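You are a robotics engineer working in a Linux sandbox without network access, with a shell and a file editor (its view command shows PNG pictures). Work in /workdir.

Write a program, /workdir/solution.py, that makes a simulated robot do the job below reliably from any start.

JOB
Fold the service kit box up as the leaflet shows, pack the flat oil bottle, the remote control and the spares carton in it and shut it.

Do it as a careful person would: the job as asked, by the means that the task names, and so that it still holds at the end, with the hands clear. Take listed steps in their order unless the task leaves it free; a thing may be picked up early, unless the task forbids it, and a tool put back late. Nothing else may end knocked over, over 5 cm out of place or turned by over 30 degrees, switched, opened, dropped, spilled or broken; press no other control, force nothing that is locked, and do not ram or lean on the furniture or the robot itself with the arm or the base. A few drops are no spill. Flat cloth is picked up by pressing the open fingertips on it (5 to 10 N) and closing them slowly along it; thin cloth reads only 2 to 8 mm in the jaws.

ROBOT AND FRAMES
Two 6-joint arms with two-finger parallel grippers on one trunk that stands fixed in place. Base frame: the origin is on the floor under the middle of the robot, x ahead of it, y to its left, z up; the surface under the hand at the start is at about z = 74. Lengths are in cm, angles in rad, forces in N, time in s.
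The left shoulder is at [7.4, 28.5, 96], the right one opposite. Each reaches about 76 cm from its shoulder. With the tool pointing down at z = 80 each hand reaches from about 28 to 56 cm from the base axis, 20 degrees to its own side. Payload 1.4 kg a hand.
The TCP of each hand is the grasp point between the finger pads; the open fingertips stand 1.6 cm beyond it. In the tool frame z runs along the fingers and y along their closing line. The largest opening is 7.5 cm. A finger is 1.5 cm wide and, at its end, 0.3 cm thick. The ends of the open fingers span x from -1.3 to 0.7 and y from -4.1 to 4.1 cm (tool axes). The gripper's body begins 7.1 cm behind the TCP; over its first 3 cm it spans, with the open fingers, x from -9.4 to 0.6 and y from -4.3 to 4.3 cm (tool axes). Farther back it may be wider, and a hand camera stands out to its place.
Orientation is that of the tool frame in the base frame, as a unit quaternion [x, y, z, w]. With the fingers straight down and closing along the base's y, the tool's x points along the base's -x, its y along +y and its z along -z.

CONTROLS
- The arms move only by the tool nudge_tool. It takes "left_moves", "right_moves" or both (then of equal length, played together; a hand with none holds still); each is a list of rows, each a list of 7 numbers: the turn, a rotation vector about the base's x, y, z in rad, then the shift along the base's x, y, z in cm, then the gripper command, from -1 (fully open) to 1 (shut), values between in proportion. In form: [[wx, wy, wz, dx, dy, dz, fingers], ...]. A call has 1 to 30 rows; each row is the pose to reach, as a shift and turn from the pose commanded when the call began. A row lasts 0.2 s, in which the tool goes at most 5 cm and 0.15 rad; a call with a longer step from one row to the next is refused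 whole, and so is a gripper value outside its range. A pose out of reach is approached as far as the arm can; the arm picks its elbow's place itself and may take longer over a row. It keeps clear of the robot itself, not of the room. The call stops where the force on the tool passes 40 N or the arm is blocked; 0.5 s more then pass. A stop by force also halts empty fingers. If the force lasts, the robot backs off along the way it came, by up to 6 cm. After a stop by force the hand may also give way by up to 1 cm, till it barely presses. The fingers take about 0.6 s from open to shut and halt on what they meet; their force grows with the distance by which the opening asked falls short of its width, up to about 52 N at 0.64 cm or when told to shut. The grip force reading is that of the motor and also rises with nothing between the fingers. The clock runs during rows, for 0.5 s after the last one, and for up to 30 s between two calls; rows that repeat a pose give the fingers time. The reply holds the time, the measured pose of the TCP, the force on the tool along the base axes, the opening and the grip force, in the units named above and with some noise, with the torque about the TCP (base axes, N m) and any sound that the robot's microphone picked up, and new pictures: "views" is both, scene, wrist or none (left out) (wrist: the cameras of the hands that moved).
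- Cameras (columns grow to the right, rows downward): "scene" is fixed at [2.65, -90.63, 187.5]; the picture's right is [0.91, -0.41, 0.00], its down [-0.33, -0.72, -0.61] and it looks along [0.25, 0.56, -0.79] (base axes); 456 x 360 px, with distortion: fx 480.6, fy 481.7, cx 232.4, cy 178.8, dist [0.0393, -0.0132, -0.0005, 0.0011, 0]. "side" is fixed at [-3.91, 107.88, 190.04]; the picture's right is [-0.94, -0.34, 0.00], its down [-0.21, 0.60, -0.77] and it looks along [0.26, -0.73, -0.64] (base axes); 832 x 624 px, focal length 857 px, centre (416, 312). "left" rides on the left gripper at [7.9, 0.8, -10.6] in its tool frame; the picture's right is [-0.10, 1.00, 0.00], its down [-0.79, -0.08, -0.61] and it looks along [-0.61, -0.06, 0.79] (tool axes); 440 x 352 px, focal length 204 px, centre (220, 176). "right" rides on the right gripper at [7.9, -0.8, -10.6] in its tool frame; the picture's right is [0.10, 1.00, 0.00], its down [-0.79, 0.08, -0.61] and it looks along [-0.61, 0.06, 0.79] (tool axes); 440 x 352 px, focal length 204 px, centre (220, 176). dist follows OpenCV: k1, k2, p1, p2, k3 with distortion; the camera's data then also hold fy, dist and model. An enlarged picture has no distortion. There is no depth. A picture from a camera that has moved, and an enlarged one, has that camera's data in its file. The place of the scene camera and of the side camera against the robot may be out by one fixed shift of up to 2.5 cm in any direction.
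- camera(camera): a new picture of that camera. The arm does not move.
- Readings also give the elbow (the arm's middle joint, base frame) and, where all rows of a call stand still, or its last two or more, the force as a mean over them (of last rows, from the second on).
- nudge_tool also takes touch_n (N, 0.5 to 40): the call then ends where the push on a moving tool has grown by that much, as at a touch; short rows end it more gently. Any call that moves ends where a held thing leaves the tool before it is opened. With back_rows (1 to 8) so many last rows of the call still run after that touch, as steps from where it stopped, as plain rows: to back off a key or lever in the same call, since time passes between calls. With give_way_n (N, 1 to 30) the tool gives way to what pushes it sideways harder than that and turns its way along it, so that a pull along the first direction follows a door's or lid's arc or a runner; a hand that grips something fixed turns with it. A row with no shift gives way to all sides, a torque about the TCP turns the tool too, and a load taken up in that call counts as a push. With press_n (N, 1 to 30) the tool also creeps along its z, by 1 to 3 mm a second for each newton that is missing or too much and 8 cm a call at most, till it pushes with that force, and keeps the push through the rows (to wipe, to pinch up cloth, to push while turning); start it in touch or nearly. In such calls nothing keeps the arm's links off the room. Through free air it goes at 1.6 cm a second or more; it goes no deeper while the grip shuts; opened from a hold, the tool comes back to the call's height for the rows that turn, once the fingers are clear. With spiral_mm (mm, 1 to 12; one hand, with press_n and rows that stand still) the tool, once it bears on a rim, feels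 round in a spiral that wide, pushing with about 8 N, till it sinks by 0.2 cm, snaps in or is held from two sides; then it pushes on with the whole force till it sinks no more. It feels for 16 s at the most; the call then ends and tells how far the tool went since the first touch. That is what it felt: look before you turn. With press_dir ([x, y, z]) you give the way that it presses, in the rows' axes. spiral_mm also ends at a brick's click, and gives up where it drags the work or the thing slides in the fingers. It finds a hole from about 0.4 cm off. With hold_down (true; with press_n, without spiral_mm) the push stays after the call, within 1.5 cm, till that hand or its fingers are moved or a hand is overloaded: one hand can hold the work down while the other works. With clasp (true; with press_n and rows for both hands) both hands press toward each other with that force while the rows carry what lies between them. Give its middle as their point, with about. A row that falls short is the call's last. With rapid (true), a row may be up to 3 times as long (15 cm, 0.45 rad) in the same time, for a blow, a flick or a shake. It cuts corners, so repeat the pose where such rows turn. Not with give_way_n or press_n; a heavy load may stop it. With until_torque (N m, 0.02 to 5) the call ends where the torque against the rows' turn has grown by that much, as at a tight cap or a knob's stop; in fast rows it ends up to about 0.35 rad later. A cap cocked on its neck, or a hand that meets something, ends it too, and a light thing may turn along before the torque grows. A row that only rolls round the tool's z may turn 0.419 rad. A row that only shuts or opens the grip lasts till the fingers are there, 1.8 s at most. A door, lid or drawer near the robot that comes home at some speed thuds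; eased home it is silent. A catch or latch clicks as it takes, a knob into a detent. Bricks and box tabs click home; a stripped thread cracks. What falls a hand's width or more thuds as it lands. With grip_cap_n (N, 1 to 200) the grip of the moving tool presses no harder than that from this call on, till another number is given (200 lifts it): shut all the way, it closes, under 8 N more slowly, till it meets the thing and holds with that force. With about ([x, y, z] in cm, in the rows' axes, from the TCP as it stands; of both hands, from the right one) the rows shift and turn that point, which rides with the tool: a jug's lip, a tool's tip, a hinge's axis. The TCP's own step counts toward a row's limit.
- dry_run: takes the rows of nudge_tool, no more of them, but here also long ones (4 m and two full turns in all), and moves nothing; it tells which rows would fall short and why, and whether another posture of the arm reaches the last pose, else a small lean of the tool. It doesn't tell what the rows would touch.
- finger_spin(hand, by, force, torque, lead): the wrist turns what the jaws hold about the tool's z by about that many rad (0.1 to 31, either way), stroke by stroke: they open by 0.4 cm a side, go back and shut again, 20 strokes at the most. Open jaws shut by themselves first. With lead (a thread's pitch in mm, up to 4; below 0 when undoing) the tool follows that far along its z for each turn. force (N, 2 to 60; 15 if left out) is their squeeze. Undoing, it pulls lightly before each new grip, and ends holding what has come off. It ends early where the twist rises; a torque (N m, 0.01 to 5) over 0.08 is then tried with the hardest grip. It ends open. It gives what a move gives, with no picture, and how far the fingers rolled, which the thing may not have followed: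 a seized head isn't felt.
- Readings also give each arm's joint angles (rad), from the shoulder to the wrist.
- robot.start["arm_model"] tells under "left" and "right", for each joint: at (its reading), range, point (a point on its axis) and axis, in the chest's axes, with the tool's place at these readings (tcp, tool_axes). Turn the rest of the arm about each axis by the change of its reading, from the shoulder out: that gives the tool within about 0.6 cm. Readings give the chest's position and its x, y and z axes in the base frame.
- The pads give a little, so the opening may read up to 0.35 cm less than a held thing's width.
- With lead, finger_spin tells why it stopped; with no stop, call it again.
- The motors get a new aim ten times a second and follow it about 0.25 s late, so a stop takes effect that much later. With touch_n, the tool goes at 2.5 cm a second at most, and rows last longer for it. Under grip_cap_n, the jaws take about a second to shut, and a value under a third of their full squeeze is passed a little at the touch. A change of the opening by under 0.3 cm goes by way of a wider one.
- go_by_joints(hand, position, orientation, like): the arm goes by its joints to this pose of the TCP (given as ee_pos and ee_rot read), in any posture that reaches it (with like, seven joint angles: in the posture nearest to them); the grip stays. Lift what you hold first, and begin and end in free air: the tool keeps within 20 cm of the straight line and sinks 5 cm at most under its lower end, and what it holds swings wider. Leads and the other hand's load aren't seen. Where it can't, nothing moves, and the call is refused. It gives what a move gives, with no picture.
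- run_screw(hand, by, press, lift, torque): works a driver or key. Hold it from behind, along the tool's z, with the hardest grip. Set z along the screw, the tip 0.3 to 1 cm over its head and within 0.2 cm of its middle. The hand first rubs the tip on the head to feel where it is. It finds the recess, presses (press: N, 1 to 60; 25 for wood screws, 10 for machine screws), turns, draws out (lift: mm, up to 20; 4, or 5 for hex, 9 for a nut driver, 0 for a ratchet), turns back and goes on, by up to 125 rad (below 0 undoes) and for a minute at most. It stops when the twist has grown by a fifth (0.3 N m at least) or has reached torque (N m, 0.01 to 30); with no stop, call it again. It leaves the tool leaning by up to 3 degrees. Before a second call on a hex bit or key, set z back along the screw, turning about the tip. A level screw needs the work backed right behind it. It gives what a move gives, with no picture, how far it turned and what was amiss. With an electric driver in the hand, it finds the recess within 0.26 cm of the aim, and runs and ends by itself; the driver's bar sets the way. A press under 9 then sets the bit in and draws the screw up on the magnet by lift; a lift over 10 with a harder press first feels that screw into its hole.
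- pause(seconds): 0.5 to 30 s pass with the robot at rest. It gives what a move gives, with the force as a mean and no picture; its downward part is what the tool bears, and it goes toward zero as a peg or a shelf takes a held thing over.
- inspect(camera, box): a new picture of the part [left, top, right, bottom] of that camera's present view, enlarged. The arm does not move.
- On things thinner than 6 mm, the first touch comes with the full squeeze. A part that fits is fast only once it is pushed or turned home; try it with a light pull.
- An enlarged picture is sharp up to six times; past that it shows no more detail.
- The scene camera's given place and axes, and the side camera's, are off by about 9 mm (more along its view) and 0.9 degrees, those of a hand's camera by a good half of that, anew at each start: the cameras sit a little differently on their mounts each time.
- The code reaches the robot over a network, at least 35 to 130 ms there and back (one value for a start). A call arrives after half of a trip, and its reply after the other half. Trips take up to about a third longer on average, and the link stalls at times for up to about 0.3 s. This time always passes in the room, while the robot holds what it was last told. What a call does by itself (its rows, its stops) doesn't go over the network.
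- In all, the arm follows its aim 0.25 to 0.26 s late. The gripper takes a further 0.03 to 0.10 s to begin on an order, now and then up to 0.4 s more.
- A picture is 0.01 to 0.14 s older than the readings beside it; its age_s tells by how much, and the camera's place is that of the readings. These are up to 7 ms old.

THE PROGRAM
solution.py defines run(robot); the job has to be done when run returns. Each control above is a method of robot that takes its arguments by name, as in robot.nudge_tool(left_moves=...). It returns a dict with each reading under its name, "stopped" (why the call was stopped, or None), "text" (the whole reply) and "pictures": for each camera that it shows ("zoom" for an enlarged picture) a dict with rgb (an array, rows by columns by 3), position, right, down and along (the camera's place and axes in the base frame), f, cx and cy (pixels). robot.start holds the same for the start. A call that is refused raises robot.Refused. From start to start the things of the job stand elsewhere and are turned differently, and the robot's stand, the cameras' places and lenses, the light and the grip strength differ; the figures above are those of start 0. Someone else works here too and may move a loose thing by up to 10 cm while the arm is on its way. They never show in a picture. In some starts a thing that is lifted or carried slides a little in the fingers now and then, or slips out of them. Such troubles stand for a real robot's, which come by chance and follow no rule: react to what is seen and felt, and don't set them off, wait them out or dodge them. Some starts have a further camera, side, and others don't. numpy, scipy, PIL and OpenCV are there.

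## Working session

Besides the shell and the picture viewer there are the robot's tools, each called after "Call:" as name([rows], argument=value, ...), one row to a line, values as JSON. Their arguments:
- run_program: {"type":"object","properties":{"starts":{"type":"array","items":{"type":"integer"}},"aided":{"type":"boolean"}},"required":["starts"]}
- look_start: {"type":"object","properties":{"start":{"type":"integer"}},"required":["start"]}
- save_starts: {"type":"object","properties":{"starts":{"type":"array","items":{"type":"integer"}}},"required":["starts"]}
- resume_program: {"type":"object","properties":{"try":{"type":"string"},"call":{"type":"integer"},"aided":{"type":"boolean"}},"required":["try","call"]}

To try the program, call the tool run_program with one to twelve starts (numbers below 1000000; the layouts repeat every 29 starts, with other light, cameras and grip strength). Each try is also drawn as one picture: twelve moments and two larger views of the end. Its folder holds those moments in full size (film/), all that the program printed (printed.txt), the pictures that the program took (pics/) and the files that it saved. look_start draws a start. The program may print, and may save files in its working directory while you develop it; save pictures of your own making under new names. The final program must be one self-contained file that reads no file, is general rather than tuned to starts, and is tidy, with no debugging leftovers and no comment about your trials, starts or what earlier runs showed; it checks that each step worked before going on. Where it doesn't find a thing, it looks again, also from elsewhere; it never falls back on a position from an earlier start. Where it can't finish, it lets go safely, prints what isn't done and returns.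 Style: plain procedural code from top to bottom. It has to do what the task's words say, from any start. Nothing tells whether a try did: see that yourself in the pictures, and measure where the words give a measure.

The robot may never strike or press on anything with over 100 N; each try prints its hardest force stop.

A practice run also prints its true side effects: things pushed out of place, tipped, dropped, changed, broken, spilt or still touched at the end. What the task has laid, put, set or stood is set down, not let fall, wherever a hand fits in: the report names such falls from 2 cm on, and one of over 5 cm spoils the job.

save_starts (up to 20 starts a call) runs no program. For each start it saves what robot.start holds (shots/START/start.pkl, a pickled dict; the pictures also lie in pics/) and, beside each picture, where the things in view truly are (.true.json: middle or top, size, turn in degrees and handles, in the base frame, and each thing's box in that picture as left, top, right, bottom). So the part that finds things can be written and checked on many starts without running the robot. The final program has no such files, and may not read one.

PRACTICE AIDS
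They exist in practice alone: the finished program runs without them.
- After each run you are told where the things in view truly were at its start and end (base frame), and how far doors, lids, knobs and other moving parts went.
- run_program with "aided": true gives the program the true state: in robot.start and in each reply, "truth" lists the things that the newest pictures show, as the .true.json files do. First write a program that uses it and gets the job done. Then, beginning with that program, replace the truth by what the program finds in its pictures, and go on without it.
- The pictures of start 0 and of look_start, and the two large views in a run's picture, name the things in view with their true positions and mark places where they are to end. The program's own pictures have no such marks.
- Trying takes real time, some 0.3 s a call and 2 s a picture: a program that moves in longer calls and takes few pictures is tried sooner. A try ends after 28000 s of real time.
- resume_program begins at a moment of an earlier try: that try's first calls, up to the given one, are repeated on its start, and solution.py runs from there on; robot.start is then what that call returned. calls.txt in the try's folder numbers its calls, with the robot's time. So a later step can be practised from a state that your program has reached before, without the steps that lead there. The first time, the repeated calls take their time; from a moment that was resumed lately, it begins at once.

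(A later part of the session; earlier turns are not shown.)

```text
start 22: the program ran to its end; ended at 189 s after 85 calls; force stops 1, the hardest at 40 N; side effects: none; picture: runs/062_start22/film.png
truly, at the start (base frame, cm): service kit box middle [41.1, 8.3, 74.1], turned -173.0 degrees; flat oil bottle middle [66.3, -25.1, 75.0], turned -105.0 degrees; service kit box inside top [41.1, 8.1, 74.3], turned -173.0 degrees; remote control middle [48.2, -31.6, 74.8], turned 36.0 degrees; spares carton middle [39.1, 35.6, 75.0], turned 65.0 degrees; service kit box right lid wing middle [32.1, -13.9, 74.1], turned to 0.0 degrees (shut 90.0, open 0.0); service kit box right back ear middle [29.9, -3.6, 74.1], turned to 0.0 degrees (shut 90.0, open 0.0); service kit box right front ear middle [27.4, 17.5, 74.1], turned to -0.0 degrees (shut 90.0, open 0.0); service kit box right side middle [28.6, 6.8, 74.1], turned to 0.0 degrees (shut 90.0, open 0.0); service kit box lid middle [43.5, -12.2, 74.1], turned to 0.0 degrees (shut 90.0, open 0.0); service kit box front wall middle [39.9, 18.8, 74.1], turned to -0.0 degrees (shut 90.0, open 0.0); service kit box wall top middle [39.5, 21.5, 74.1], turned to -0.0 degrees (shut 90.0, open 0.0); service kit box back wall middle [42.3, -2.2, 74.1], turned to -0.0 degrees (shut 90.0, open 0.0); service kit box inner wall middle [39.2, 24.2, 74.1], turned to 0.0 degrees (shut 90.0, open 0.0); service kit box lid flap middle [44.7, -21.7, 74.1], turned to 0.0 degrees (shut 90.0, open 0.0); service kit box left lid wing middle [55.0, -11.2, 74.1], turned to 0.0 degrees (shut 90.0, open 0.0)
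truly, at the end (base frame, cm): service kit box middle [37.3, 9.5, 74.2], turned -177.0 degrees; flat oil bottle middle [66.3, -25.1, 75.0], turned -105.0 degrees; service kit box inside top [37.3, 9.3, 74.3], turned -177.0 degrees; remote control middle [48.2, -31.6, 74.8], turned 36.0 degrees; spares carton middle [39.1, 35.6, 75.0], turned 65.0 degrees; service kit box inner wall middle [36.6, 25.4, 74.2], turned to -0.0 degrees (shut 90.0, open 0.0); service kit box lid flap middle [38.7, -20.7, 74.4], turned to 6.0 degrees (shut 90.0, open 0.0); service kit box wall top middle [36.7, 22.8, 74.2], turned to -0.0 degrees (shut 90.0, open 0.0); red lead middle [31.0, 51.7, 74.3]; service kit box front wall middle [36.8, 20.0, 74.2], turned to 0.1 degrees (shut 90.0, open 0.0); service kit box right front ear middle [24.3, 19.6, 74.2], turned to 0.1 degrees (shut 90.0, open 0.0); service kit box right lid wing middle [26.9, -12.0, 74.9], turned to 24.0 degrees (shut 90.0, open 0.0); service kit box lid middle [38.3, -11.1, 74.1], turned to 0.1 degrees (shut 90.0, open 0.0); service kit box left front ear middle [49.4, 20.8, 74.2], turned to 0.2 degrees (shut 90.0, open 0.0); red plug middle [33.4, 62.3, 74.6], turned 0.0 degrees; red plug middle [28.6, 62.3, 74.6], turned 0.0 degrees
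truly, parts that move: service kit box right lid wing turns from 90 (shut) to 0 (open) degrees: 0 at the start, 0 to 50.1 on the way, 24 at the end; service kit box right back ear turns from 90 (shut) to 0 (open) degrees: 0 at the start, 0 to 0.1 on the way, 0 at the end; service kit box right front ear turns from 90 (shut) to 0 (open) degrees: -0 at the start, -0 to 0.1 on the way, 0.1 at the end; service kit box right side turns from 90 (shut) to 0 (open) degrees: 0 at the start, 0 to 1.9 on the way, 1.1 at the end; service kit box lid turns from 90 (shut) to 0 (open) degrees: 0 at the start, -0.4 to 0.1 on the way, 0.1 at the end; service kit box front wall turns from 90 (shut) to 0 (open) degrees: -0 at the start, -0 to 0.2 on the way, 0.1 at the end; service kit box wall top turns from 90 (shut) to 0 (open) degrees: -0 at the start, -0 to -0 on the way, -0 at the end; service kit box back wall turns from 90 (shut) to 0 (open) degrees: -0 at the start, -0.2 to 0.3 on the way, -0.1 at the end

start 8: the program ran to its end; ended at 206 s after 90 calls; force stops 0; side effects: none; picture: runs/062_start8/film.png
truly, at the start (base frame, cm): service kit box middle [46.2, -12.2, 74.1], turned 16.0 degrees; flat oil bottle middle [32.3, -36.2, 75.0], turned -27.0 degrees; service kit box inside top [46.2, -12.0, 74.3], turned 16.0 degrees; remote control middle [57.0, -36.5, 74.8], turned 95.0 degrees; spares carton middle [37.7, 32.2, 75.0], turned -124.0 degrees; service kit box left front ear middle [37.0, -25.9, 74.1], turned to -0.0 degrees (shut 90.0, open 0.0); service kit box left lid wing middle [29.5, 4.9, 74.1], turned to 0.0 degrees (shut 90.0, open 0.0); service kit box left back ear middle [31.3, -5.4, 74.1], turned to 0.0 degrees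 (shut 90.0, open 0.0); service kit box left side middle [34.1, -15.6, 74.1], turned to 0.0 degrees (shut 90.0, open 0.0); service kit box lid middle [40.7, 7.7, 74.1], turned to 0.0 degrees (shut 90.0, open 0.0); service kit box front wall middle [49.1, -22.4, 74.1], turned to -0.0 degrees (shut 90.0, open 0.0); service kit box wall top middle [49.8, -25.0, 74.1], turned to -0.0 degrees (shut 90.0, open 0.0); service kit box back wall middle [43.4, -2.0, 74.1], turned to -0.0 degrees (shut 90.0, open 0.0); service kit box inner wall middle [50.5, -27.6, 74.1], turned to -0.0 degrees (shut 90.0, open 0.0); service kit box lid flap middle [38.1, 16.9, 74.1], turned to 0.0 degrees (shut 90.0, open 0.0); service kit box right lid wing middle [51.7, 11.1, 74.1], turned to 0.0 degrees (shut 90.0, open 0.0)
truly, at the end (base frame, cm): service kit box middle [38.2, -7.2, 74.2], turned 2.0 degrees; flat oil bottle middle [32.3, -36.2, 75.0], turned -27.0 degrees; service kit box inside top [38.2, -7.0, 74.3], turned 2.0 degrees; remote control middle [57.0, -36.5, 74.8], turned 95.0 degrees; spares carton middle [37.7, 32.2, 75.0], turned -124.0 degrees; service kit box lid flap middle [37.3, 23.0, 74.3], turned to 4.4 degrees (shut 90.0, open 0.0); service kit box inner wall middle [38.7, -23.2, 74.2], turned to -0.0 degrees (shut 90.0, open 0.0); red lead middle [31.0, 46.7, 74.3]; service kit box left lid wing middle [26.0, 13.3, 74.2], turned to 0.5 degrees (shut 90.0, open 0.0); service kit box left front ear middle [26.2, -18.3, 75.1], turned to 0.1 degrees (shut 90.0, open 0.0); service kit box wall top middle [38.6, -20.5, 74.2], turned to -0.0 degrees (shut 90.0, open 0.0); service kit box lid middle [37.6, 13.4, 74.1], turned to 0.0 degrees (shut 90.0, open 0.0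); service kit box front wall middle [38.5, -17.8, 74.2], turned to 0.2 degrees (shut 90.0, open 0.0); service kit box right lid wing middle [49.1, 14.1, 74.2], turned to 0.7 degrees (shut 90.0, open 0.0); red plug middle [28.6, 57.3, 74.6], turned 0.0 degrees; service kit box left back ear middle [25.5, 2.9, 75.1], turned to 0.2 degrees (shut 90.0, open 0.0)
truly, parts that move: service kit box left front ear turns from 90 (shut) to 0 (open) degrees: -0 at the start, -0 to 0.2 on the way, 0.1 at the end; service kit box left lid wing turns from 90 (shut) to 0 (open) degrees: 0 at the start, 0 to 0.5 on the way, 0.5 at the end; service kit box left back ear turns from 90 (shut) to 0 (open) degrees: 0 at the start, 0 to 0.2 on the way, 0.2 at the end; service kit box left side turns from 90 (shut) to 0 (open) degrees: 0 at the start, 0 to 47.2 on the way, 22.1 at the end; service kit box lid turns from 90 (shut) to 0 (open) degrees: 0 at the start, -0.1 to 0.2 on the way, 0 at the end; service kit box front wall turns from 90 (shut) to 0 (open) degrees: -0 at the start, -0 to 0.4 on the way, 0.2 at the end; service kit box wall top turns from 90 (shut) to 0 (open) degrees: -0 at the start, -0 to -0 on the way, -0 at the end; service kit box back wall turns from 90 (shut) to 0 (open) degrees: -0 at the start, -0.2 to 0.1 on the way, -0 at the end

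start 4: the program ran to its end; ended at 215 s after 89 calls; force stops 0; side effects: none; picture: runs/062_start4/film.png
truly, at the start (base frame, cm): service kit box middle [46.8, 1.0, 74.1], turned -4.0 degrees; flat oil bottle middle [44.3, -25.2, 75.0], turned 159.0 degrees; service kit box inside top [46.8, 1.2, 74.3], turned -4.0 degrees; remote control middle [76.1, -19.7, 74.8], turned -80.0 degrees; spares carton middle [48.8, 39.9, 75.0], turned -19.0 degrees; service kit box left back ear middle [35.0, 12.3, 74.1], turned to 0.0 degrees (shut 90.0, open 0.0); service kit box left side middle [34.3, 1.8, 74.1], turned to 0.0 degrees (shut 90.0, open 0.0); service kit box left lid wing middle [36.6, 22.7, 74.1], turned to 0.0 degrees (shut 90.0, open 0.0); service kit box left front ear middle [33.6, -8.9, 74.1], turned to -0.0 degrees (shut 90.0, open 0.0); service kit box back wall middle [47.5, 11.6, 74.1], turned to -0.0 degrees (shut 90.0, open 0.0); service kit box lid middle [48.1, 21.6, 74.1], turned to 0.0 degrees (shut 90.0, open 0.0); service kit box front wall middle [46.2, -9.5, 74.1], turned to -0.0 degrees (shut 90.0, open 0.0); iron flywheel middle [55.5, -74.5, 75.2], turned -65.0 degrees; service kit box wall top middle [46.0, -12.2, 74.1], turned to -0.0 degrees (shut 90.0, open 0.0); service kit box inner wall middle [45.9, -14.9, 74.1], turned to -0.0 degrees (shut 90.0, open 0.0); service kit box lid flap middle [48.7, 31.2, 74.1], turned to 0.0 degrees (shut 90.0, open 0.0)
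truly, at the end (base frame, cm): service kit box middle [41.4, -9.2, 74.2], turned 0.0 degrees; flat oil bottle middle [43.6, -32.9, 75.0], turned -178.0 degrees; service kit box inside top [41.4, -9.0, 74.3], turned 0.0 degrees; remote control middle [76.1, -19.7, 74.8], turned -80.0 degrees; spares carton middle [48.8, 39.9, 75.0], turned -19.0 degrees; service kit box left front ear middle [28.9, -19.9, 74.6], turned to -0.0 degrees (shut 90.0, open 0.0); service kit box inner wall middle [41.4, -25.2, 74.2], turned to 0.0 degrees (shut 90.0, open 0.0); service kit box lid flap middle [41.5, 21.0, 74.3], turned to 3.7 degrees (shut 90.0, open 0.0); service kit box wall top middle [41.4, -22.5, 74.2], turned to 0.0 degrees (shut 90.0, open 0.0); service kit box front wall middle [41.4, -19.8, 74.2], turned to 0.1 degrees (shut 90.0, open 0.0); service kit box left lid wing middle [30.1, 11.8, 75.0], turned to 26.4 degrees (shut 90.0, open 0.0); service kit box lid middle [41.4, 11.4, 74.1], turned to 0.1 degrees (shut 90.0, open 0.0); service kit box left side middle [28.9, -9.2, 74.6], turned to 11.7 degrees (shut 90.0, open 0.0); service kit box right front ear middle [54.0, -19.9, 74.2], turned to 0.2 degrees (shut 90.0, open 0.0); red lead middle [41.0, 56.7, 74.3]; service kit box left back ear middle [28.9, 1.3, 74.6], turned to 0.1 degrees (shut 90.0, open 0.0)
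truly, parts that move: service kit box left back ear turns from 90 (shut) to 0 (open) degrees: 0 at the start, 0 to 0.2 on the way, 0.1 at the end; service kit box left side turns from 90 (shut) to 0 (open) degrees: 0 at the start, 0 to 11.7 on the way, 11.7 at the end; service kit box left lid wing turns from 90 (shut) to 0 (open) degrees: 0 at the start, 0 to 53.7 on the way, 26.4 at the end; service kit box left front ear turns from 90 (shut) to 0 (open) degrees: -0 at the start, -0 to -0 on the way, -0 at the end; service kit box back wall turns from 90 (shut) to 0 (open) degrees: -0 at the start, -0.3 to 0.1 on the way, -0.1 at the end; service kit box lid turns from 90 (shut) to 0 (open) degrees: 0 at the start, -0.1 to 0.2 on the way, 0.1 at the end; service kit box front wall turns from 90 (shut) to 0 (open) degrees: -0 at the start, -0 to 0.5 on the way, 0.1 at the end; service kit box wall top turns from 90 (shut) to 0 (open) degrees: -0 at the start, -0 to -0 on the way, 0 at the end

start 3: the program ran to its end; ended at 178 s after 81 calls; force stops 0; side effects: none; picture: runs/062_start3/film.png
truly, at the start (base frame, cm): service kit box middle [46.6, -1.6, 74.1], turned 11.0 degrees; flat oil bottle middle [39.4, -27.7, 75.0], turned 108.0 degrees; service kit box inside top [46.6, -1.5, 74.3], turned 11.0 degrees; remote control middle [56.3, -26.2, 74.8], turned -169.0 degrees; spares carton middle [48.0, 41.8, 75.0], turned 125.0 degrees; service kit box left back ear middle [32.3, 6.3, 74.1], turned to 0.0 degrees (shut 90.0, open 0.0); service kit box left lid wing middle [31.4, 16.8, 74.1], turned to 0.0 degrees (shut 90.0, open 0.0); service kit box back wall middle [44.7, 8.8, 74.1], turned to -0.0 degrees (shut 90.0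, open 0.0); service kit box lid middle [42.8, 18.6, 74.1], turned to 0.0 degrees (shut 90.0, open 0.0); service kit box left side middle [34.3, -4.0, 74.1], turned to 0.0 degrees (shut 90.0, open 0.0); service kit box lid flap middle [41.0, 28.1, 74.1], turned to 0.0 degrees (shut 90.0, open 0.0); service kit box right lid wing middle [54.1, 21.1, 74.1], turned to 0.0 degrees (shut 90.0, open 0.0); service kit box right back ear middle [57.0, 11.1, 74.1], turned to 0.0 degrees (shut 90.0, open 0.0); service kit box left front ear middle [36.3, -14.5, 74.1], turned to -0.0 degrees (shut 90.0, open 0.0); service kit box front wall middle [48.6, -12.0, 74.1], turned to -0.0 degrees (shut 90.0, open 0.0); service kit box right side middle [59.0, 0.7, 74.1], turned to 0.0 degrees (shut 90.0, open 0.0)
truly, at the end (base frame, cm): service kit box middle [39.9, -5.5, 74.2], turned 2.0 degrees; flat oil bottle middle [39.4, -27.7, 75.0], turned 108.0 degrees; service kit box inside top [39.9, -5.3, 74.3], turned 2.0 degrees; remote control middle [56.3, -26.2, 74.8], turned -169.0 degrees; spares carton middle [48.0, 41.8, 75.0], turned 125.0 degrees; service kit box lid flap middle [38.8, 24.6, 75.0], turned to 24.6 degrees (shut 90.0, open 0.0); service kit box left lid wing middle [27.6, 15.0, 74.2], turned to 2.7 degrees (shut 90.0, open 0.0); service kit box inner wall middle [40.5, -21.5, 74.2], turned to -0.0 degrees (shut 90.0, open 0.0); service kit box left front ear middle [28.0, -16.7, 75.1], turned to 0.0 degrees (shut 90.0, open 0.0); service kit box lid middle [39.1, 15.2, 74.1], turned to 0.0 degrees (shut 90.0, open 0.0); service kit box wall top middle [40.4, -18.8, 74.2], turned to -0.0 degrees (shut 90.0, open 0.0); service kit box front wall middle [40.3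, -16.0, 74.2], turned to 0.0 degrees (shut 90.0, open 0.0); service kit box left back ear middle [27.2, 4.6, 75.1], turned to 0.0 degrees (shut 90.0, open 0.0); service kit box right lid wing middle [50.7, 15.9, 74.2], turned to 0.5 degrees (shut 90.0, open 0.0); red lead middle [36.0, 56.7, 74.3]; service kit box back wall middle [39.5, 5.1, 74.2], turned to -0.0 degrees (shut 90.0, open 0.0)
truly, parts that move: service kit box left back ear turns from 90 (shut) to 0 (open) degrees: 0 at the start, 0 to 0.1 on the way, 0 at the end; service kit box left lid wing turns from 90 (shut) to 0 (open) degrees: 0 at the start, 0 to 2.7 on the way, 2.7 at the end; service kit box back wall turns from 90 (shut) to 0 (open) degrees: -0 at the start, -0.2 to 0.1 on the way, -0 at the end; service kit box lid turns from 90 (shut) to 0 (open) degrees: 0 at the start, -0.1 to 0.1 on the way, 0 at the end; service kit box left side turns from 90 (shut) to 0 (open) degrees: 0 at the start, 0 to 48.5 on the way, 22.9 at the end; service kit box lid flap turns from 90 (shut) to 0 (open) degrees: 0 at the start, 0 to 51.1 on the way, 24.6 at the end; service kit box right lid wing turns from 90 (shut) to 0 (open) degrees: 0 at the start, 0 to 0.5 on the way, 0.5 at the end; service kit box right back ear turns from 90 (shut) to 0 (open) degrees: 0 at the start, 0 to 0 on the way, 0 at the end

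start 21: the program ran to its end; ended at 256 s after 115 calls; force stops 0; side effects: none; picture: runs/062_start21/film.png
truly, at the start (base frame, cm): service kit box middle [51.2, -11.6, 74.1], turned 32.0 degrees; flat oil bottle middle [44.4, -39.0, 75.0], turned -172.0 degrees; service kit box inside top [51.1, -11.5, 74.3], turned 32.0 degrees; remote control middle [69.2, -38.4, 74.8], turned -81.0 degrees; spares carton middle [49.0, 27.9, 75.0], turned 100.0 degrees; service kit box left lid wing middle [30.3, 0.0, 74.1], turned to 0.0 degrees (shut 90.0, open 0.0); service kit box lid flap middle [35.1, 14.0, 74.1], turned to 0.0 degrees (shut 90.0, open 0.0); service kit box lid middle [40.2, 5.9, 74.1], turned to -0.0 degrees (shut 90.0, open 0.0); service kit box left back ear middle [35.0, -9.3, 74.1], turned to 0.0 degrees (shut 90.0, open 0.0); service kit box back wall middle [45.6, -2.6, 74.1], turned to -0.0 degrees (shut 90.0, open 0.0); service kit box right lid wing middle [49.9, 12.3, 74.1], turned to 0.0 degrees (shut 90.0, open 0.0); service kit box left side middle [40.5, -18.3, 74.1], turned to 0.0 degrees (shut 90.0, open 0.0); service kit box right back ear middle [56.2, 4.0, 74.1], turned to 0.0 degrees (shut 90.0, open 0.0); service kit box right side middle [61.8, -4.9, 74.1], turned to 0.0 degrees (shut 90.0, open 0.0); service kit box left front ear middle [46.2, -27.4, 74.1], turned to -0.0 degrees (shut 90.0, open 0.0); red lead middle [41.0, 41.7, 74.3]
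truly, at the end (base frame, cm): service kit box middle [43.2, -8.4, 74.2], turned 1.0 degrees; flat oil bottle middle [44.4, -39.0, 75.0], turned -172.0 degrees; service kit box inside top [43.2, -8.2, 74.3], turned 1.0 degrees; remote control middle [69.2, -38.4, 74.8], turned -81.0 degrees; spares carton middle [49.0, 27.9, 75.0], turned 100.0 degrees; service kit box left front ear middle [30.8, -19.2, 74.2], turned to 0.1 degrees (shut 90.0, open 0.0); service kit box inner wall middle [43.4, -24.4, 74.2], turned to -0.0 degrees (shut 90.0, open 0.0); red lead middle [41.0, 41.7, 74.3]; service kit box lid flap middle [42.9, 21.8, 74.2], turned to 0.2 degrees (shut 90.0, open 0.0); service kit box wall top middle [43.4, -21.7, 74.2], turned to -0.0 degrees (shut 90.0, open 0.0); service kit box left lid wing middle [31.7, 12.4, 75.0], turned to 28.7 degrees (shut 90.0, open 0.0); service kit box front wall middle [43.3, -19.0, 74.2], turned to 0.0 degrees (shut 90.0, open 0.0); service kit box lid middle [43.0, 12.2, 74.1], turned to 0.0 degrees (shut 90.0, open 0.0); red plug middle [38.6, 52.3, 74.6], turned 0.0 degrees; service kit box left side middle [30.7, -8.5, 74.2], turned to 0.6 degrees (shut 90.0, open 0.0); red plug middle [43.4, 52.3, 74.6], turned 0.0 degrees
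truly, parts that move: service kit box left lid wing turns from 90 (shut) to 0 (open) degrees: 0 at the start, 0 to 57.1 on the way, 28.7 at the end; service kit box lid flap turns from 90 (shut) to 0 (open) degrees: 0 at the start, 0 to 0.4 on the way, 0.2 at the end; service kit box lid turns from 90 (shut) to 0 (open) degrees: -0 at the start, -0.1 to 0.1 on the way, 0 at the end; service kit box left back ear turns from 90 (shut) to 0 (open) degrees: 0 at the start, 0 to 0.3 on the way, 0.3 at the end; service kit box back wall turns from 90 (shut) to 0 (open) degrees: -0 at the start, -0.1 to 0.1 on the way, -0 at the end; service kit box right lid wing turns from 90 (shut) to 0 (open) degrees: 0 at the start, 0 to 5.6 on the way, 5.6 at the end; service kit box left side turns from 90 (shut) to 0 (open) degrees: 0 at the start, 0 to 1.6 on the way, 0.6 at the end; service kit box right back ear turns from 90 (shut) to 0 (open) degrees: 0 at the start, 0 to 0.3 on the way, 0.3 at the end

start 1: the program ran to its end; ended at 252 s after 121 calls; force stops 0; side effects: none; picture: runs/062_start1/film.png
truly, at the start (base frame, cm): service kit box middle [47.8, 7.6, 74.1], turned 152.0 degrees; flat oil bottle middle [37.1, -31.6, 75.0], turned -77.0 degrees; service kit box inside top [47.7, 7.5, 74.3], turned 152.0 degrees; remote control middle [54.3, -29.3, 74.8], turned 152.0 degrees; spares carton middle [39.7, 40.6, 75.0], turned -98.0 degrees; service kit box right side middle [36.7, 13.4, 74.1], turned to 0.0 degrees (shut 90.0, open 0.0); service kit box right back ear middle [31.8, 4.1, 74.1], turned to 0.0 degrees (shut 90.0, open 0.0); service kit box lid flap middle [33.8, -19.2, 74.1], turned to 0.0 degrees (shut 90.0, open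 0.0); service kit box lid middle [38.3, -10.7, 74.1], turned to 0.0 degrees (shut 90.0, open 0.0); service kit box right lid wing middle [27.9, -5.6, 74.1], turned to 0.0 degrees (shut 90.0, open 0.0); service kit box right front ear middle [41.7, 23.0, 74.1], turned to -0.0 degrees (shut 90.0, open 0.0); service kit box back wall middle [42.9, -1.8, 74.1], turned to -0.0 degrees (shut 90.0, open 0.0); service kit box left lid wing middle [48.4, -16.3, 74.1], turned to 0.0 degrees (shut 90.0, open 0.0); service kit box front wall middle [52.7, 17.0, 74.1], turned to -0.0 degrees (shut 90.0, open 0.0); service kit box wall top middle [54.0, 19.4, 74.1], turned to -0.0 degrees (shut 90.0, open 0.0); service kit box inner wall middle [55.2, 21.8, 74.1], turned to 0.0 degrees (shut 90.0, open 0.0)
truly, at the end (base frame, cm): service kit box middle [38.8, 8.0, 74.2], turned 176.0 degrees; flat oil bottle middle [37.1, -31.6, 75.0], turned -77.0 degrees; service kit box inside top [38.8, 7.8, 74.3], turned 176.0 degrees; remote control middle [54.3, -29.3, 74.8], turned 152.0 degrees; spares carton middle [39.7, 40.6, 75.0], turned -98.0 degrees; service kit box lid flap middle [36.8, -21.9, 75.0], turned to 27.1 degrees (shut 90.0, open 0.0); service kit box inner wall middle [39.8, 24.0, 74.2], turned to -0.0 degrees (shut 90.0, open 0.0); service kit box right front ear middle [27.0, 19.6, 74.2], turned to 0.2 degrees (shut 90.0, open 0.0); service kit box wall top middle [39.7, 21.3, 74.2], turned to -0.0 degrees (shut 90.0, open 0.0); service kit box front wall middle [39.5, 18.6, 74.2], turned to 0.1 degrees (shut 90.0, open 0.0); service kit box right lid wing middle [25.8, -12.1, 74.2], turned to 0.6 degrees (shut 90.0, open 0.0); red lead middle [31.0, 51.7,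 74.3]; service kit box lid middle [37.4, -12.6, 74.1], turned to 0.0 degrees (shut 90.0, open 0.0); service kit box right side middle [26.2, 8.9, 74.2], turned to 0.2 degrees (shut 90.0, open 0.0); service kit box left front ear middle [52.0, 17.9, 74.4], turned to 0.1 degrees (shut 90.0, open 0.0); service kit box left lid wing middle [48.9, -13.6, 74.2], turned to 1.2 degrees (shut 90.0, open 0.0)
truly, parts that move: service kit box right side turns from 90 (shut) to 0 (open) degrees: 0 at the start, 0 to 0.2 on the way, 0.2 at the end; service kit box right back ear turns from 90 (shut) to 0 (open) degrees: 0 at the start, 0 to 0.3 on the way, 0.3 at the end; service kit box lid flap turns from 90 (shut) to 0 (open) degrees: 0 at the start, 0 to 54.9 on the way, 27.1 at the end; service kit box lid turns from 90 (shut) to 0 (open) degrees: 0 at the start, -0.1 to 0.5 on the way, 0 at the end; service kit box right lid wing turns from 90 (shut) to 0 (open) degrees: 0 at the start, 0 to 1.3 on the way, 0.6 at the end; service kit box right front ear turns from 90 (shut) to 0 (open) degrees: -0 at the start, -0 to 0.2 on the way, 0.2 at the end; service kit box back wall turns from 90 (shut) to 0 (open) degrees: -0 at the start, -0.6 to 0.1 on the way, -0 at the end; service kit box left lid wing turns from 90 (shut) to 0 (open) degrees: 0 at the start, 0 to 1.4 on the way, 1.2 at the end

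start 5: the program ran to its end; ended at 185 s after 84 calls; force stops 0; side effects: none; picture: runs/062_start5/film.png
truly, at the start (base frame, cm): service kit box middle [44.8, -10.8, 74.1], turned -5.0 degrees; flat oil bottle middle [35.2, -37.0, 75.0], turned 23.0 degrees; service kit box inside top [44.8, -10.6, 74.3], turned -5.0 degrees; remote control middle [65.1, -43.8, 74.8], turned -157.0 degrees; spares carton middle [34.3, 33.0, 75.0], turned 34.0 degrees; service kit box left front ear middle [31.3, -20.3, 74.1], turned to -0.0 degrees (shut 90.0, open 0.0); service kit box left back ear middle [33.3, 0.9, 74.1], turned to 0.0 degrees (shut 90.0, open 0.0); service kit box left lid wing middle [35.3, 11.1, 74.1], turned to 0.0 degrees (shut 90.0, open 0.0); service kit box inner wall middle [43.3, -26.7, 74.1], turned to -0.0 degrees (shut 90.0, open 0.0); service kit box wall top middle [43.5, -24.1, 74.1], turned to -0.0 degrees (shut 90.0, open 0.0); service kit box front wall middle [43.8, -21.3, 74.1], turned to -0.0 degrees (shut 90.0, open 0.0); service kit box left side middle [32.3, -9.6, 74.1], turned to 0.0 degrees (shut 90.0, open 0.0); service kit box back wall middle [45.8, -0.3, 74.1], turned to -0.0 degrees (shut 90.0, open 0.0); service kit box lid middle [46.7, 9.7, 74.1], turned to 0.0 degrees (shut 90.0, open 0.0); service kit box lid flap middle [47.6, 19.3, 74.1], turned to 0.0 degrees (shut 90.0, open 0.0); service kit box right front ear middle [56.3, -22.7, 74.1], turned to -0.0 degrees (shut 90.0, open 0.0)
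truly, at the end (base frame, cm): service kit box middle [38.6, -9.0, 74.2], turned -1.0 degrees; flat oil bottle middle [35.2, -37.0, 75.0], turned 23.0 degrees; service kit box inside top [38.6, -8.9, 74.3], turned -1.0 degrees; remote control middle [65.1, -43.8, 74.8], turned -157.0 degrees; spares carton middle [34.3, 33.0, 75.0], turned 34.0 degrees; service kit box inner wall middle [38.4, -25.0, 74.2], turned to -0.0 degrees (shut 90.0, open 0.0); service kit box lid flap middle [38.8, 21.2, 74.2], turned to 2.5 degrees (shut 90.0, open 0.0); service kit box wall top middle [38.5, -22.3, 74.2], turned to 0.0 degrees (shut 90.0, open 0.0); service kit box left front ear middle [26.0, -19.7, 74.5], turned to 0.0 degrees (shut 90.0, open 0.0); red lead middle [36.0, 46.7, 74.3]; service kit box front wall middle [38.5, -19.6, 74.2], turned to 0.0 degrees (shut 90.0, open 0.0); service kit box left lid wing middle [27.4, 12.0, 75.0], turned to 27.0 degrees (shut 90.0, open 0.0); service kit box lid middle [38.8, 11.6, 74.1], turned to 0.0 degrees (shut 90.0, open 0.0); service kit box right front ear middle [51.0, -19.9, 74.2], turned to 0.1 degrees (shut 90.0, open 0.0); service kit box left side middle [26.0, -8.9, 74.5], turned to 9.1 degrees (shut 90.0, open 0.0); red plug middle [33.6, 57.3, 74.6], turned 0.0 degrees
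truly, parts that move: service kit box left front ear turns from 90 (shut) to 0 (open) degrees: -0 at the start, -0 to -0 on the way, 0 at the end; service kit box left back ear turns from 90 (shut) to 0 (open) degrees: 0 at the start, 0 to 0.1 on the way, 0 at the end; service kit box left lid wing turns from 90 (shut) to 0 (open) degrees: 0 at the start, 0 to 54.6 on the way, 27 at the end; service kit box inner wall turns from 90 (shut) to 0 (open) degrees: -0 at the start, -0 to -0 on the way, -0 at the end; service kit box wall top turns from 90 (shut) to 0 (open) degrees: -0 at the start, -0 to -0 on the way, 0 at the end; service kit box front wall turns from 90 (shut) to 0 (open) degrees: -0 at the start, -0 to 0.2 on the way, 0 at the end; service kit box left side turns from 90 (shut) to 0 (open) degrees: 0 at the start, 0 to 9.1 on the way, 9.1 at the end; service kit box back wall turns from 90 (shut) to 0 (open) degrees: -0 at the start, -0.2 to 0.2 on the way, -0 at the end

start 26: the program ran to its end; ended at 221 s after 107 calls; force stops 0; side effects: none; picture: runs/062_start26/film.png
truly, at the start (base frame, cm): service kit box middle [52.7, 5.4, 74.1], turned 33.0 degrees; flat oil bottle middle [48.0, -24.1, 75.0], turned 152.0 degrees; service kit box inside top [52.6, 5.6, 74.3], turned 33.0 degrees; remote control middle [60.8, -22.4, 74.8], turned 107.0 degrees; spares carton middle [71.5, 45.0, 75.0], turned 120.0 degrees; service kit box left lid wing middle [31.7, 16.7, 74.1], turned to 0.0 degrees (shut 90.0, open 0.0); service kit box lid middle [41.5, 22.7, 74.1], turned to -0.0 degrees (shut 90.0, open 0.0); service kit box lid flap middle [36.3, 30.8, 74.1], turned to 0.0 degrees (shut 90.0, open 0.0); service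 kit box left back ear middle [36.5, 7.4, 74.1], turned to 0.0 degrees (shut 90.0, open 0.0); service kit box back wall middle [47.0, 14.3, 74.1], turned to -0.0 degrees (shut 90.0, open 0.0); service kit box right lid wing middle [51.0, 29.3, 74.1], turned to 0.0 degrees (shut 90.0, open 0.0); service kit box left side middle [42.2, -1.4, 74.1], turned to 0.0 degrees (shut 90.0, open 0.0); service kit box right back ear middle [57.5, 21.1, 74.1], turned to 0.0 degrees (shut 90.0, open 0.0); iron flywheel middle [55.5, -74.5, 75.2], turned -65.0 degrees; service kit box right side middle [63.3, 12.3, 74.1], turned to 0.0 degrees (shut 90.0, open 0.0); service kit box left front ear middle [48.1, -10.4, 74.1], turned to -0.0 degrees (shut 90.0, open 0.0)
truly, at the end (base frame, cm): service kit box middle [41.9, -5.5, 74.2], turned 1.0 degrees; flat oil bottle middle [47.9, -29.8, 75.0], turned 173.0 degrees; service kit box inside top [41.9, -5.4, 74.3], turned 1.0 degrees; remote control middle [60.9, -22.5, 74.8], turned 107.0 degrees; spares carton middle [71.5, 45.0, 75.0], turned 120.0 degrees; service kit box lid flap middle [41.5, 24.5, 75.0], turned to 26.7 degrees (shut 90.0, open 0.0); service kit box left front ear middle [29.5, -16.4, 74.8], turned to 0.7 degrees (shut 90.0, open 0.0); service kit box inner wall middle [42.1, -21.5, 74.2], turned to 0.0 degrees (shut 90.0, open 0.0); service kit box left lid wing middle [30.1, 15.3, 74.3], turned to 6.0 degrees (shut 90.0, open 0.0); service kit box wall top middle [42.0, -18.8, 74.2], turned to 0.0 degrees (shut 90.0, open 0.0); service kit box front wall middle [42.0, -16.1, 74.2], turned to 0.0 degrees (shut 90.0, open 0.0); service kit box lid middle [41.6, 15.1, 74.1], turned to 0.0 degrees (shut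 90.0, open 0.0); service kit box left side middle [29.4, -5.7, 74.7], turned to 13.6 degrees (shut 90.0, open 0.0); service kit box left back ear middle [29.3, 4.8, 74.7], turned to 0.2 degrees (shut 90.0, open 0.0); red lead middle [41.0, 56.7, 74.3]; service kit box right front ear middle [54.6, -16.1, 74.2], turned to 0.1 degrees (shut 90.0, open 0.0)
truly, parts that move: service kit box left lid wing turns from 90 (shut) to 0 (open) degrees: 0 at the start, 0 to 6 on the way, 6 at the end; service kit box lid turns from 90 (shut) to 0 (open) degrees: -0 at the start, -0.2 to 0.5 on the way, 0 at the end; service kit box lid flap turns from 90 (shut) to 0 (open) degrees: 0 at the start, 0 to 54.2 on the way, 26.7 at the end; service kit box left back ear turns from 90 (shut) to 0 (open) degrees: 0 at the start, 0 to 0.2 on the way, 0.2 at the end; service kit box back wall turns from 90 (shut) to 0 (open) degrees: -0 at the start, -0.6 to 0.2 on the way, -0 at the end; service kit box right lid wing turns from 90 (shut) to 0 (open) degrees: 0 at the start, 0 to 0.8 on the way, 0.5 at the end; service kit box left side turns from 90 (shut) to 0 (open) degrees: 0 at the start, -8 to 33.8 on the way, 13.6 at the end; service kit box right back ear turns from 90 (shut) to 0 (open) degrees: 0 at the start, 0 to 0.2 on the way, 0.2 at the end

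start 7: the program ran to its end; ended at 186 s after 83 calls; force stops 0; side effects: none; picture: runs/062_start7/film.png
truly, at the start (base frame, cm): service kit box middle [41.3, -7.9, 74.1], turned -10.0 degrees; flat oil bottle middle [42.3, -39.9, 75.0], turned 101.0 degrees; service kit box inside top [41.3, -7.7, 74.3], turned -10.0 degrees; remote control middle [30.0, -34.9, 74.8], turned -107.0 degrees; spares carton middle [30.3, 27.5, 75.0], turned -177.0 degrees; service kit box left back ear middle [30.9, 4.7, 74.1], turned to 0.0 degrees (shut 90.0, open 0.0); service kit box inner wall middle [38.4, -23.6, 74.1], turned to -0.0 degrees (shut 90.0, open 0.0); service kit box wall top middle [38.9, -21.0, 74.1], turned to -0.0 degrees (shut 90.0, open 0.0); service kit box front wall middle [39.4, -18.3, 74.1], turned to -0.0 degrees (shut 90.0, open 0.0); service kit box left side middle [28.9, -5.6, 74.1], turned to 0.0 degrees (shut 90.0, open 0.0); service kit box left front ear middle [27.0, -16.2, 74.1], turned to -0.0 degrees (shut 90.0, open 0.0); service kit box left lid wing middle [33.7, 14.8, 74.1], turned to 0.0 degrees (shut 90.0, open 0.0); service kit box back wall middle [43.2, 2.5, 74.1], turned to -0.0 degrees (shut 90.0, open 0.0); service kit box right front ear middle [51.7, -20.7, 74.1], turned to -0.0 degrees (shut 90.0, open 0.0); service kit box lid middle [45.0, 12.4, 74.1], turned to 0.0 degrees (shut 90.0, open 0.0); service kit box right side middle [53.7, -10.1, 74.1], turned to 0.0 degrees (shut 90.0, open 0.0)
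truly, at the end (base frame, cm): service kit box middle [38.1, -9.2, 74.2], turned -4.0 degrees; flat oil bottle middle [42.3, -39.9, 75.0], turned 101.0 degrees; service kit box inside top [38.1, -9.0, 74.3], turned -4.0 degrees; remote control middle [30.0, -34.9, 74.8], turned -107.0 degrees; spares carton middle [30.3, 27.5, 75.0], turned -177.0 degrees; service kit box inner wall middle [36.9, -25.1, 74.2], turned to -0.0 degrees (shut 90.0, open 0.0); service kit box lid flap middle [40.4, 21.0, 74.3], turned to 3.2 degrees (shut 90.0, open 0.0); service kit box wall top middle [37.1, -22.5, 74.2], turned to -0.0 degrees (shut 90.0, open 0.0); red lead middle [31.0, 46.7, 74.3]; service kit box left front ear middle [24.9, -19.0, 74.9], turned to 0.0 degrees (shut 90.0, open 0.0); service kit box front wall middle [37.3, -19.7, 74.2], turned to 0.3 degrees (shut 90.0, open 0.0); service kit box left lid wing middle [28.2, 12.6, 74.3], turned to 3.2 degrees (shut 90.0, open 0.0); service kit box lid middle [39.7, 11.4, 74.1], turned to 0.0 degrees (shut 90.0, open 0.0); service kit box right front ear middle [49.8, -20.9, 74.2], turned to 0.2 degrees (shut 90.0, open 0.0); red plug middle [28.6, 57.3, 74.6], turned 0.0 degrees; red plug middle [33.4, 57.3, 74.6], turned 0.0 degrees
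truly, parts that move: service kit box left back ear turns from 90 (shut) to 0 (open) degrees: 0 at the start, 0 to 0.2 on the way, 0.2 at the end; service kit box inner wall turns from 90 (shut) to 0 (open) degrees: -0 at the start, -0 to -0 on the way, -0 at the end; service kit box wall top turns from 90 (shut) to 0 (open) degrees: -0 at the start, -0 to -0 on the way, -0 at the end; service kit box front wall turns from 90 (shut) to 0 (open) degrees: -0 at the start, -0 to 0.4 on the way, 0.3 at the end; service kit box left side turns from 90 (shut) to 0 (open) degrees: 0 at the start, 0 to 41.8 on the way, 18.6 at the end; service kit box left front ear turns from 90 (shut) to 0 (open) degrees: -0 at the start, -0 to -0 on the way, 0 at the end; service kit box left lid wing turns from 90 (shut) to 0 (open) degrees: 0 at the start, 0 to 3.2 on the way, 3.2 at the end; service kit box back wall turns from 90 (shut) to 0 (open) degrees: -0 at the start, -0.1 to 0.2 on the way, -0 at the end
```

```bash
cd /workdir; python3 tmp/brk.py 062 | sed -e 's/-0\.0/0/g' | cut -c1-135 | awk '{$4="";$8="";$9="";$10="";$11=""; print}'
```

```text
1 flap r  v1/0.33 z0.3 m     | 6.44/10:. 5.66/7:55 -> 27
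19 flap r  v1/0.33 z0.1 m     | 6.46/10:. 4.07/0:7 -> .
26 flap l  v1/0.33 z0.5 m     | 6.6/11:. 5.8/7:54 -> 27
3 flap l  v1/0.33 z0.3 m     | 6.44/11:. 5.3/7:51 -> 25
8 flap l  v1/0.33 z0.2 m     | 6.62/9:. 4.08/0:4 -> .
9 flap l  v1/0.33 z0.2 m     | 6.84/6:0 5.72/8:55 -> 27
13 flap l  v2/0.22 z0.1 m     | 6.5/10:. 4.84/0:. -> .
21 flap l  v2/0.22 z0.2 m     | 6.37/6:. 4.9/0:. -> .
22 flap r  v2/0.22 z0.1 m     | 6.44/10:1 4.88/0:6 -> .
4 flap l  v2/0.22 z0.2 m     | 6.55/15:. 4.82/0:4 -> .
5 flap l  v2/0.22 z0.1 m     | 6.45/8:. 4.87/0:2 -> .
7 flap l  v2/0.22 z0.0 m     | 6.42/9:. 4.82/0:3 -> .
19 side+ l  v1/0.33 z0.2 m     | 6.69/11:2 6.04/7:49 -> 24
8 side+ r  v1/0.33 z0.5 m     | 5.64/13:1 4.64/0:6 -> .
9 side+ r  v1/0.33 z0.4 m     | 6.04/11:. 4.78/0:6 -> .
13 side+ r  v2/0.22 z0.5 m     | 5.68/7:. 4.67/0:. -> .
21 side+ r  v2/0.22 z0.4 m     | 5.5/0:. 4.8/0:. -> . STOP
22 side+ l  v2/0.22 z0.2 m     | 6.35/4:2 5.15/0:1 -> . STOP
4 side+ r  v2/0.22 z0.3 m     | 5.58/0:. 4.72/0:. -> .
5 side+ r  v2/0.22 z0.4 m     | 5.48/0:. 4.71/0:. -> .
7 side+ r  v2/0.22 z0.5 m     | 6.16/14:1 4.88/0:0 -> .
1 side- l  v1/0.33 z0 m     | 5.75/10:. 4.8/4:23 -> 7
19 side- l  v1/0.33 z0.4 m     | 5.93/7:. 4.75/0:. -> .
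26 side- r  v1/0.33 z0.2 m     | 6.84/10:1 6.44/7:34 -> 14
3 side- r  v1/0.33 z0.3 m     | 6.72/12:1 6.06/7:48 -> 23
8 side- r  v1/0.33 z0.3 m     | 6.58/9:1 5.92/8:47 -> 22
9 side- r  v1/0.33 z0.6 m     | 6.26/8:. 5.78/8:44 -> 20
13 side- r  v2/0.22 z0.4 m     | 6.32/5:2 5.68/0:9 -> . STOP
21 side- r  v2/0.22 z0.3 m     | 6.34/6:2 5.22/0:1 -> .
22 side- l  v2/0.22 z0.4 m     | 5.57/0:. 4.67/0:. -> .
4 side- r  v2/0.22 z0.2 m     | 6.44/11:2 5.11/0:12 -> .
5 side- r  v2/0.22 z0.3 m     | 6.57/14:2 5.12/0:9 -> .
7 side- r  v2/0.22 z0.4 m     | 6.28/23:2 5.02/6:42 -> 19
13 wing+ l  v1/0.33 z0.3 m     | 5.34/10:. 4.58/0:. -> .
21 wing+ l  v1/0.33 z0.4 m     | 5.41/10:1 4.45/0:6 -> .
22 wing+ r  v1/0.33 z0.3 m     | 5.81/8:. 5.17/6:50 -> 24
4 wing+ l  v1/0.33 z0.5 m     | 5.69/13:. 4.54/0:7 -> .
5 wing+ l  v1/0.33 z0.5 m     | 5.85/11:. 4.64/0:3 -> .
7 wing+ l  v1/0.33 z0.2 m     | 5.36/7:. 4.48/0:. -> 1
1 wing+ r  v2/0.22 z0.3 m     | 6.64/22:1 4.9/0:0 -> 1
19 wing+ r  v2/0.22 z0.1 m     | 6.46/10:3 5.02/0:51 -> 24
26 wing+ l  v2/0.22 z0.6 m     | 6.08/8:1 4.96/0:0 -> .
3 wing+ l  v2/0.22 z0.6 m     | 5.47/0:. 4.59/0:. -> .
8 wing+ l  v2/0.22 z0.3 m     | 6.0/4:1 4.84/0:. -> .
9 wing+ l  v2/0.22 z0.4 m     | 5.76/13:1 4.58/0:. -> .
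13 wing- l  v1/0.33 z0.1 m     | 7.16/8:. 4.12/0:. -> .
21 wing- l  v1/0.33 z0.1 m     | 6.66/14:1 5.57/7:57 -> 29
22 wing- r  v1/0.33 z0.3 m     | 5.62/7:. 4.6/0:. -> .
4 wing- l  v1/0.33 z0.1 m     | 6.08/11:1 5.4/8:54 -> 26
5 wing- l  v1/0.33 z0.1 m     | 6.16/10:1 5.45/7:54 -> 27
7 wing- l  v1/0.33 z0.3 m     | 6.14/12:. 4.2/0:3 -> .
1 wing- r  v2/0.22 z0.5 m     | 5.67/9:1 4.58/0:. -> .
19 wing- r  v2/0.22 z0.4 m     | 5.7/11:1 4.56/0:2 -> .
26 wing- l  v2/0.22 z0.2 m     | 6.24/16:. 4.6/0:6 -> .
3 wing- l  v2/0.22 z0.2 m     | 6.36/6:2 4.95/0:3 -> .
8 wing- l  v2/0.22 z0.2 m     | 6.14/15:. 4.56/0:. -> .
9 wing- l  v2/0.22 z0.3 m     | 6.24/15:. 4.58/0:11 -> .
```

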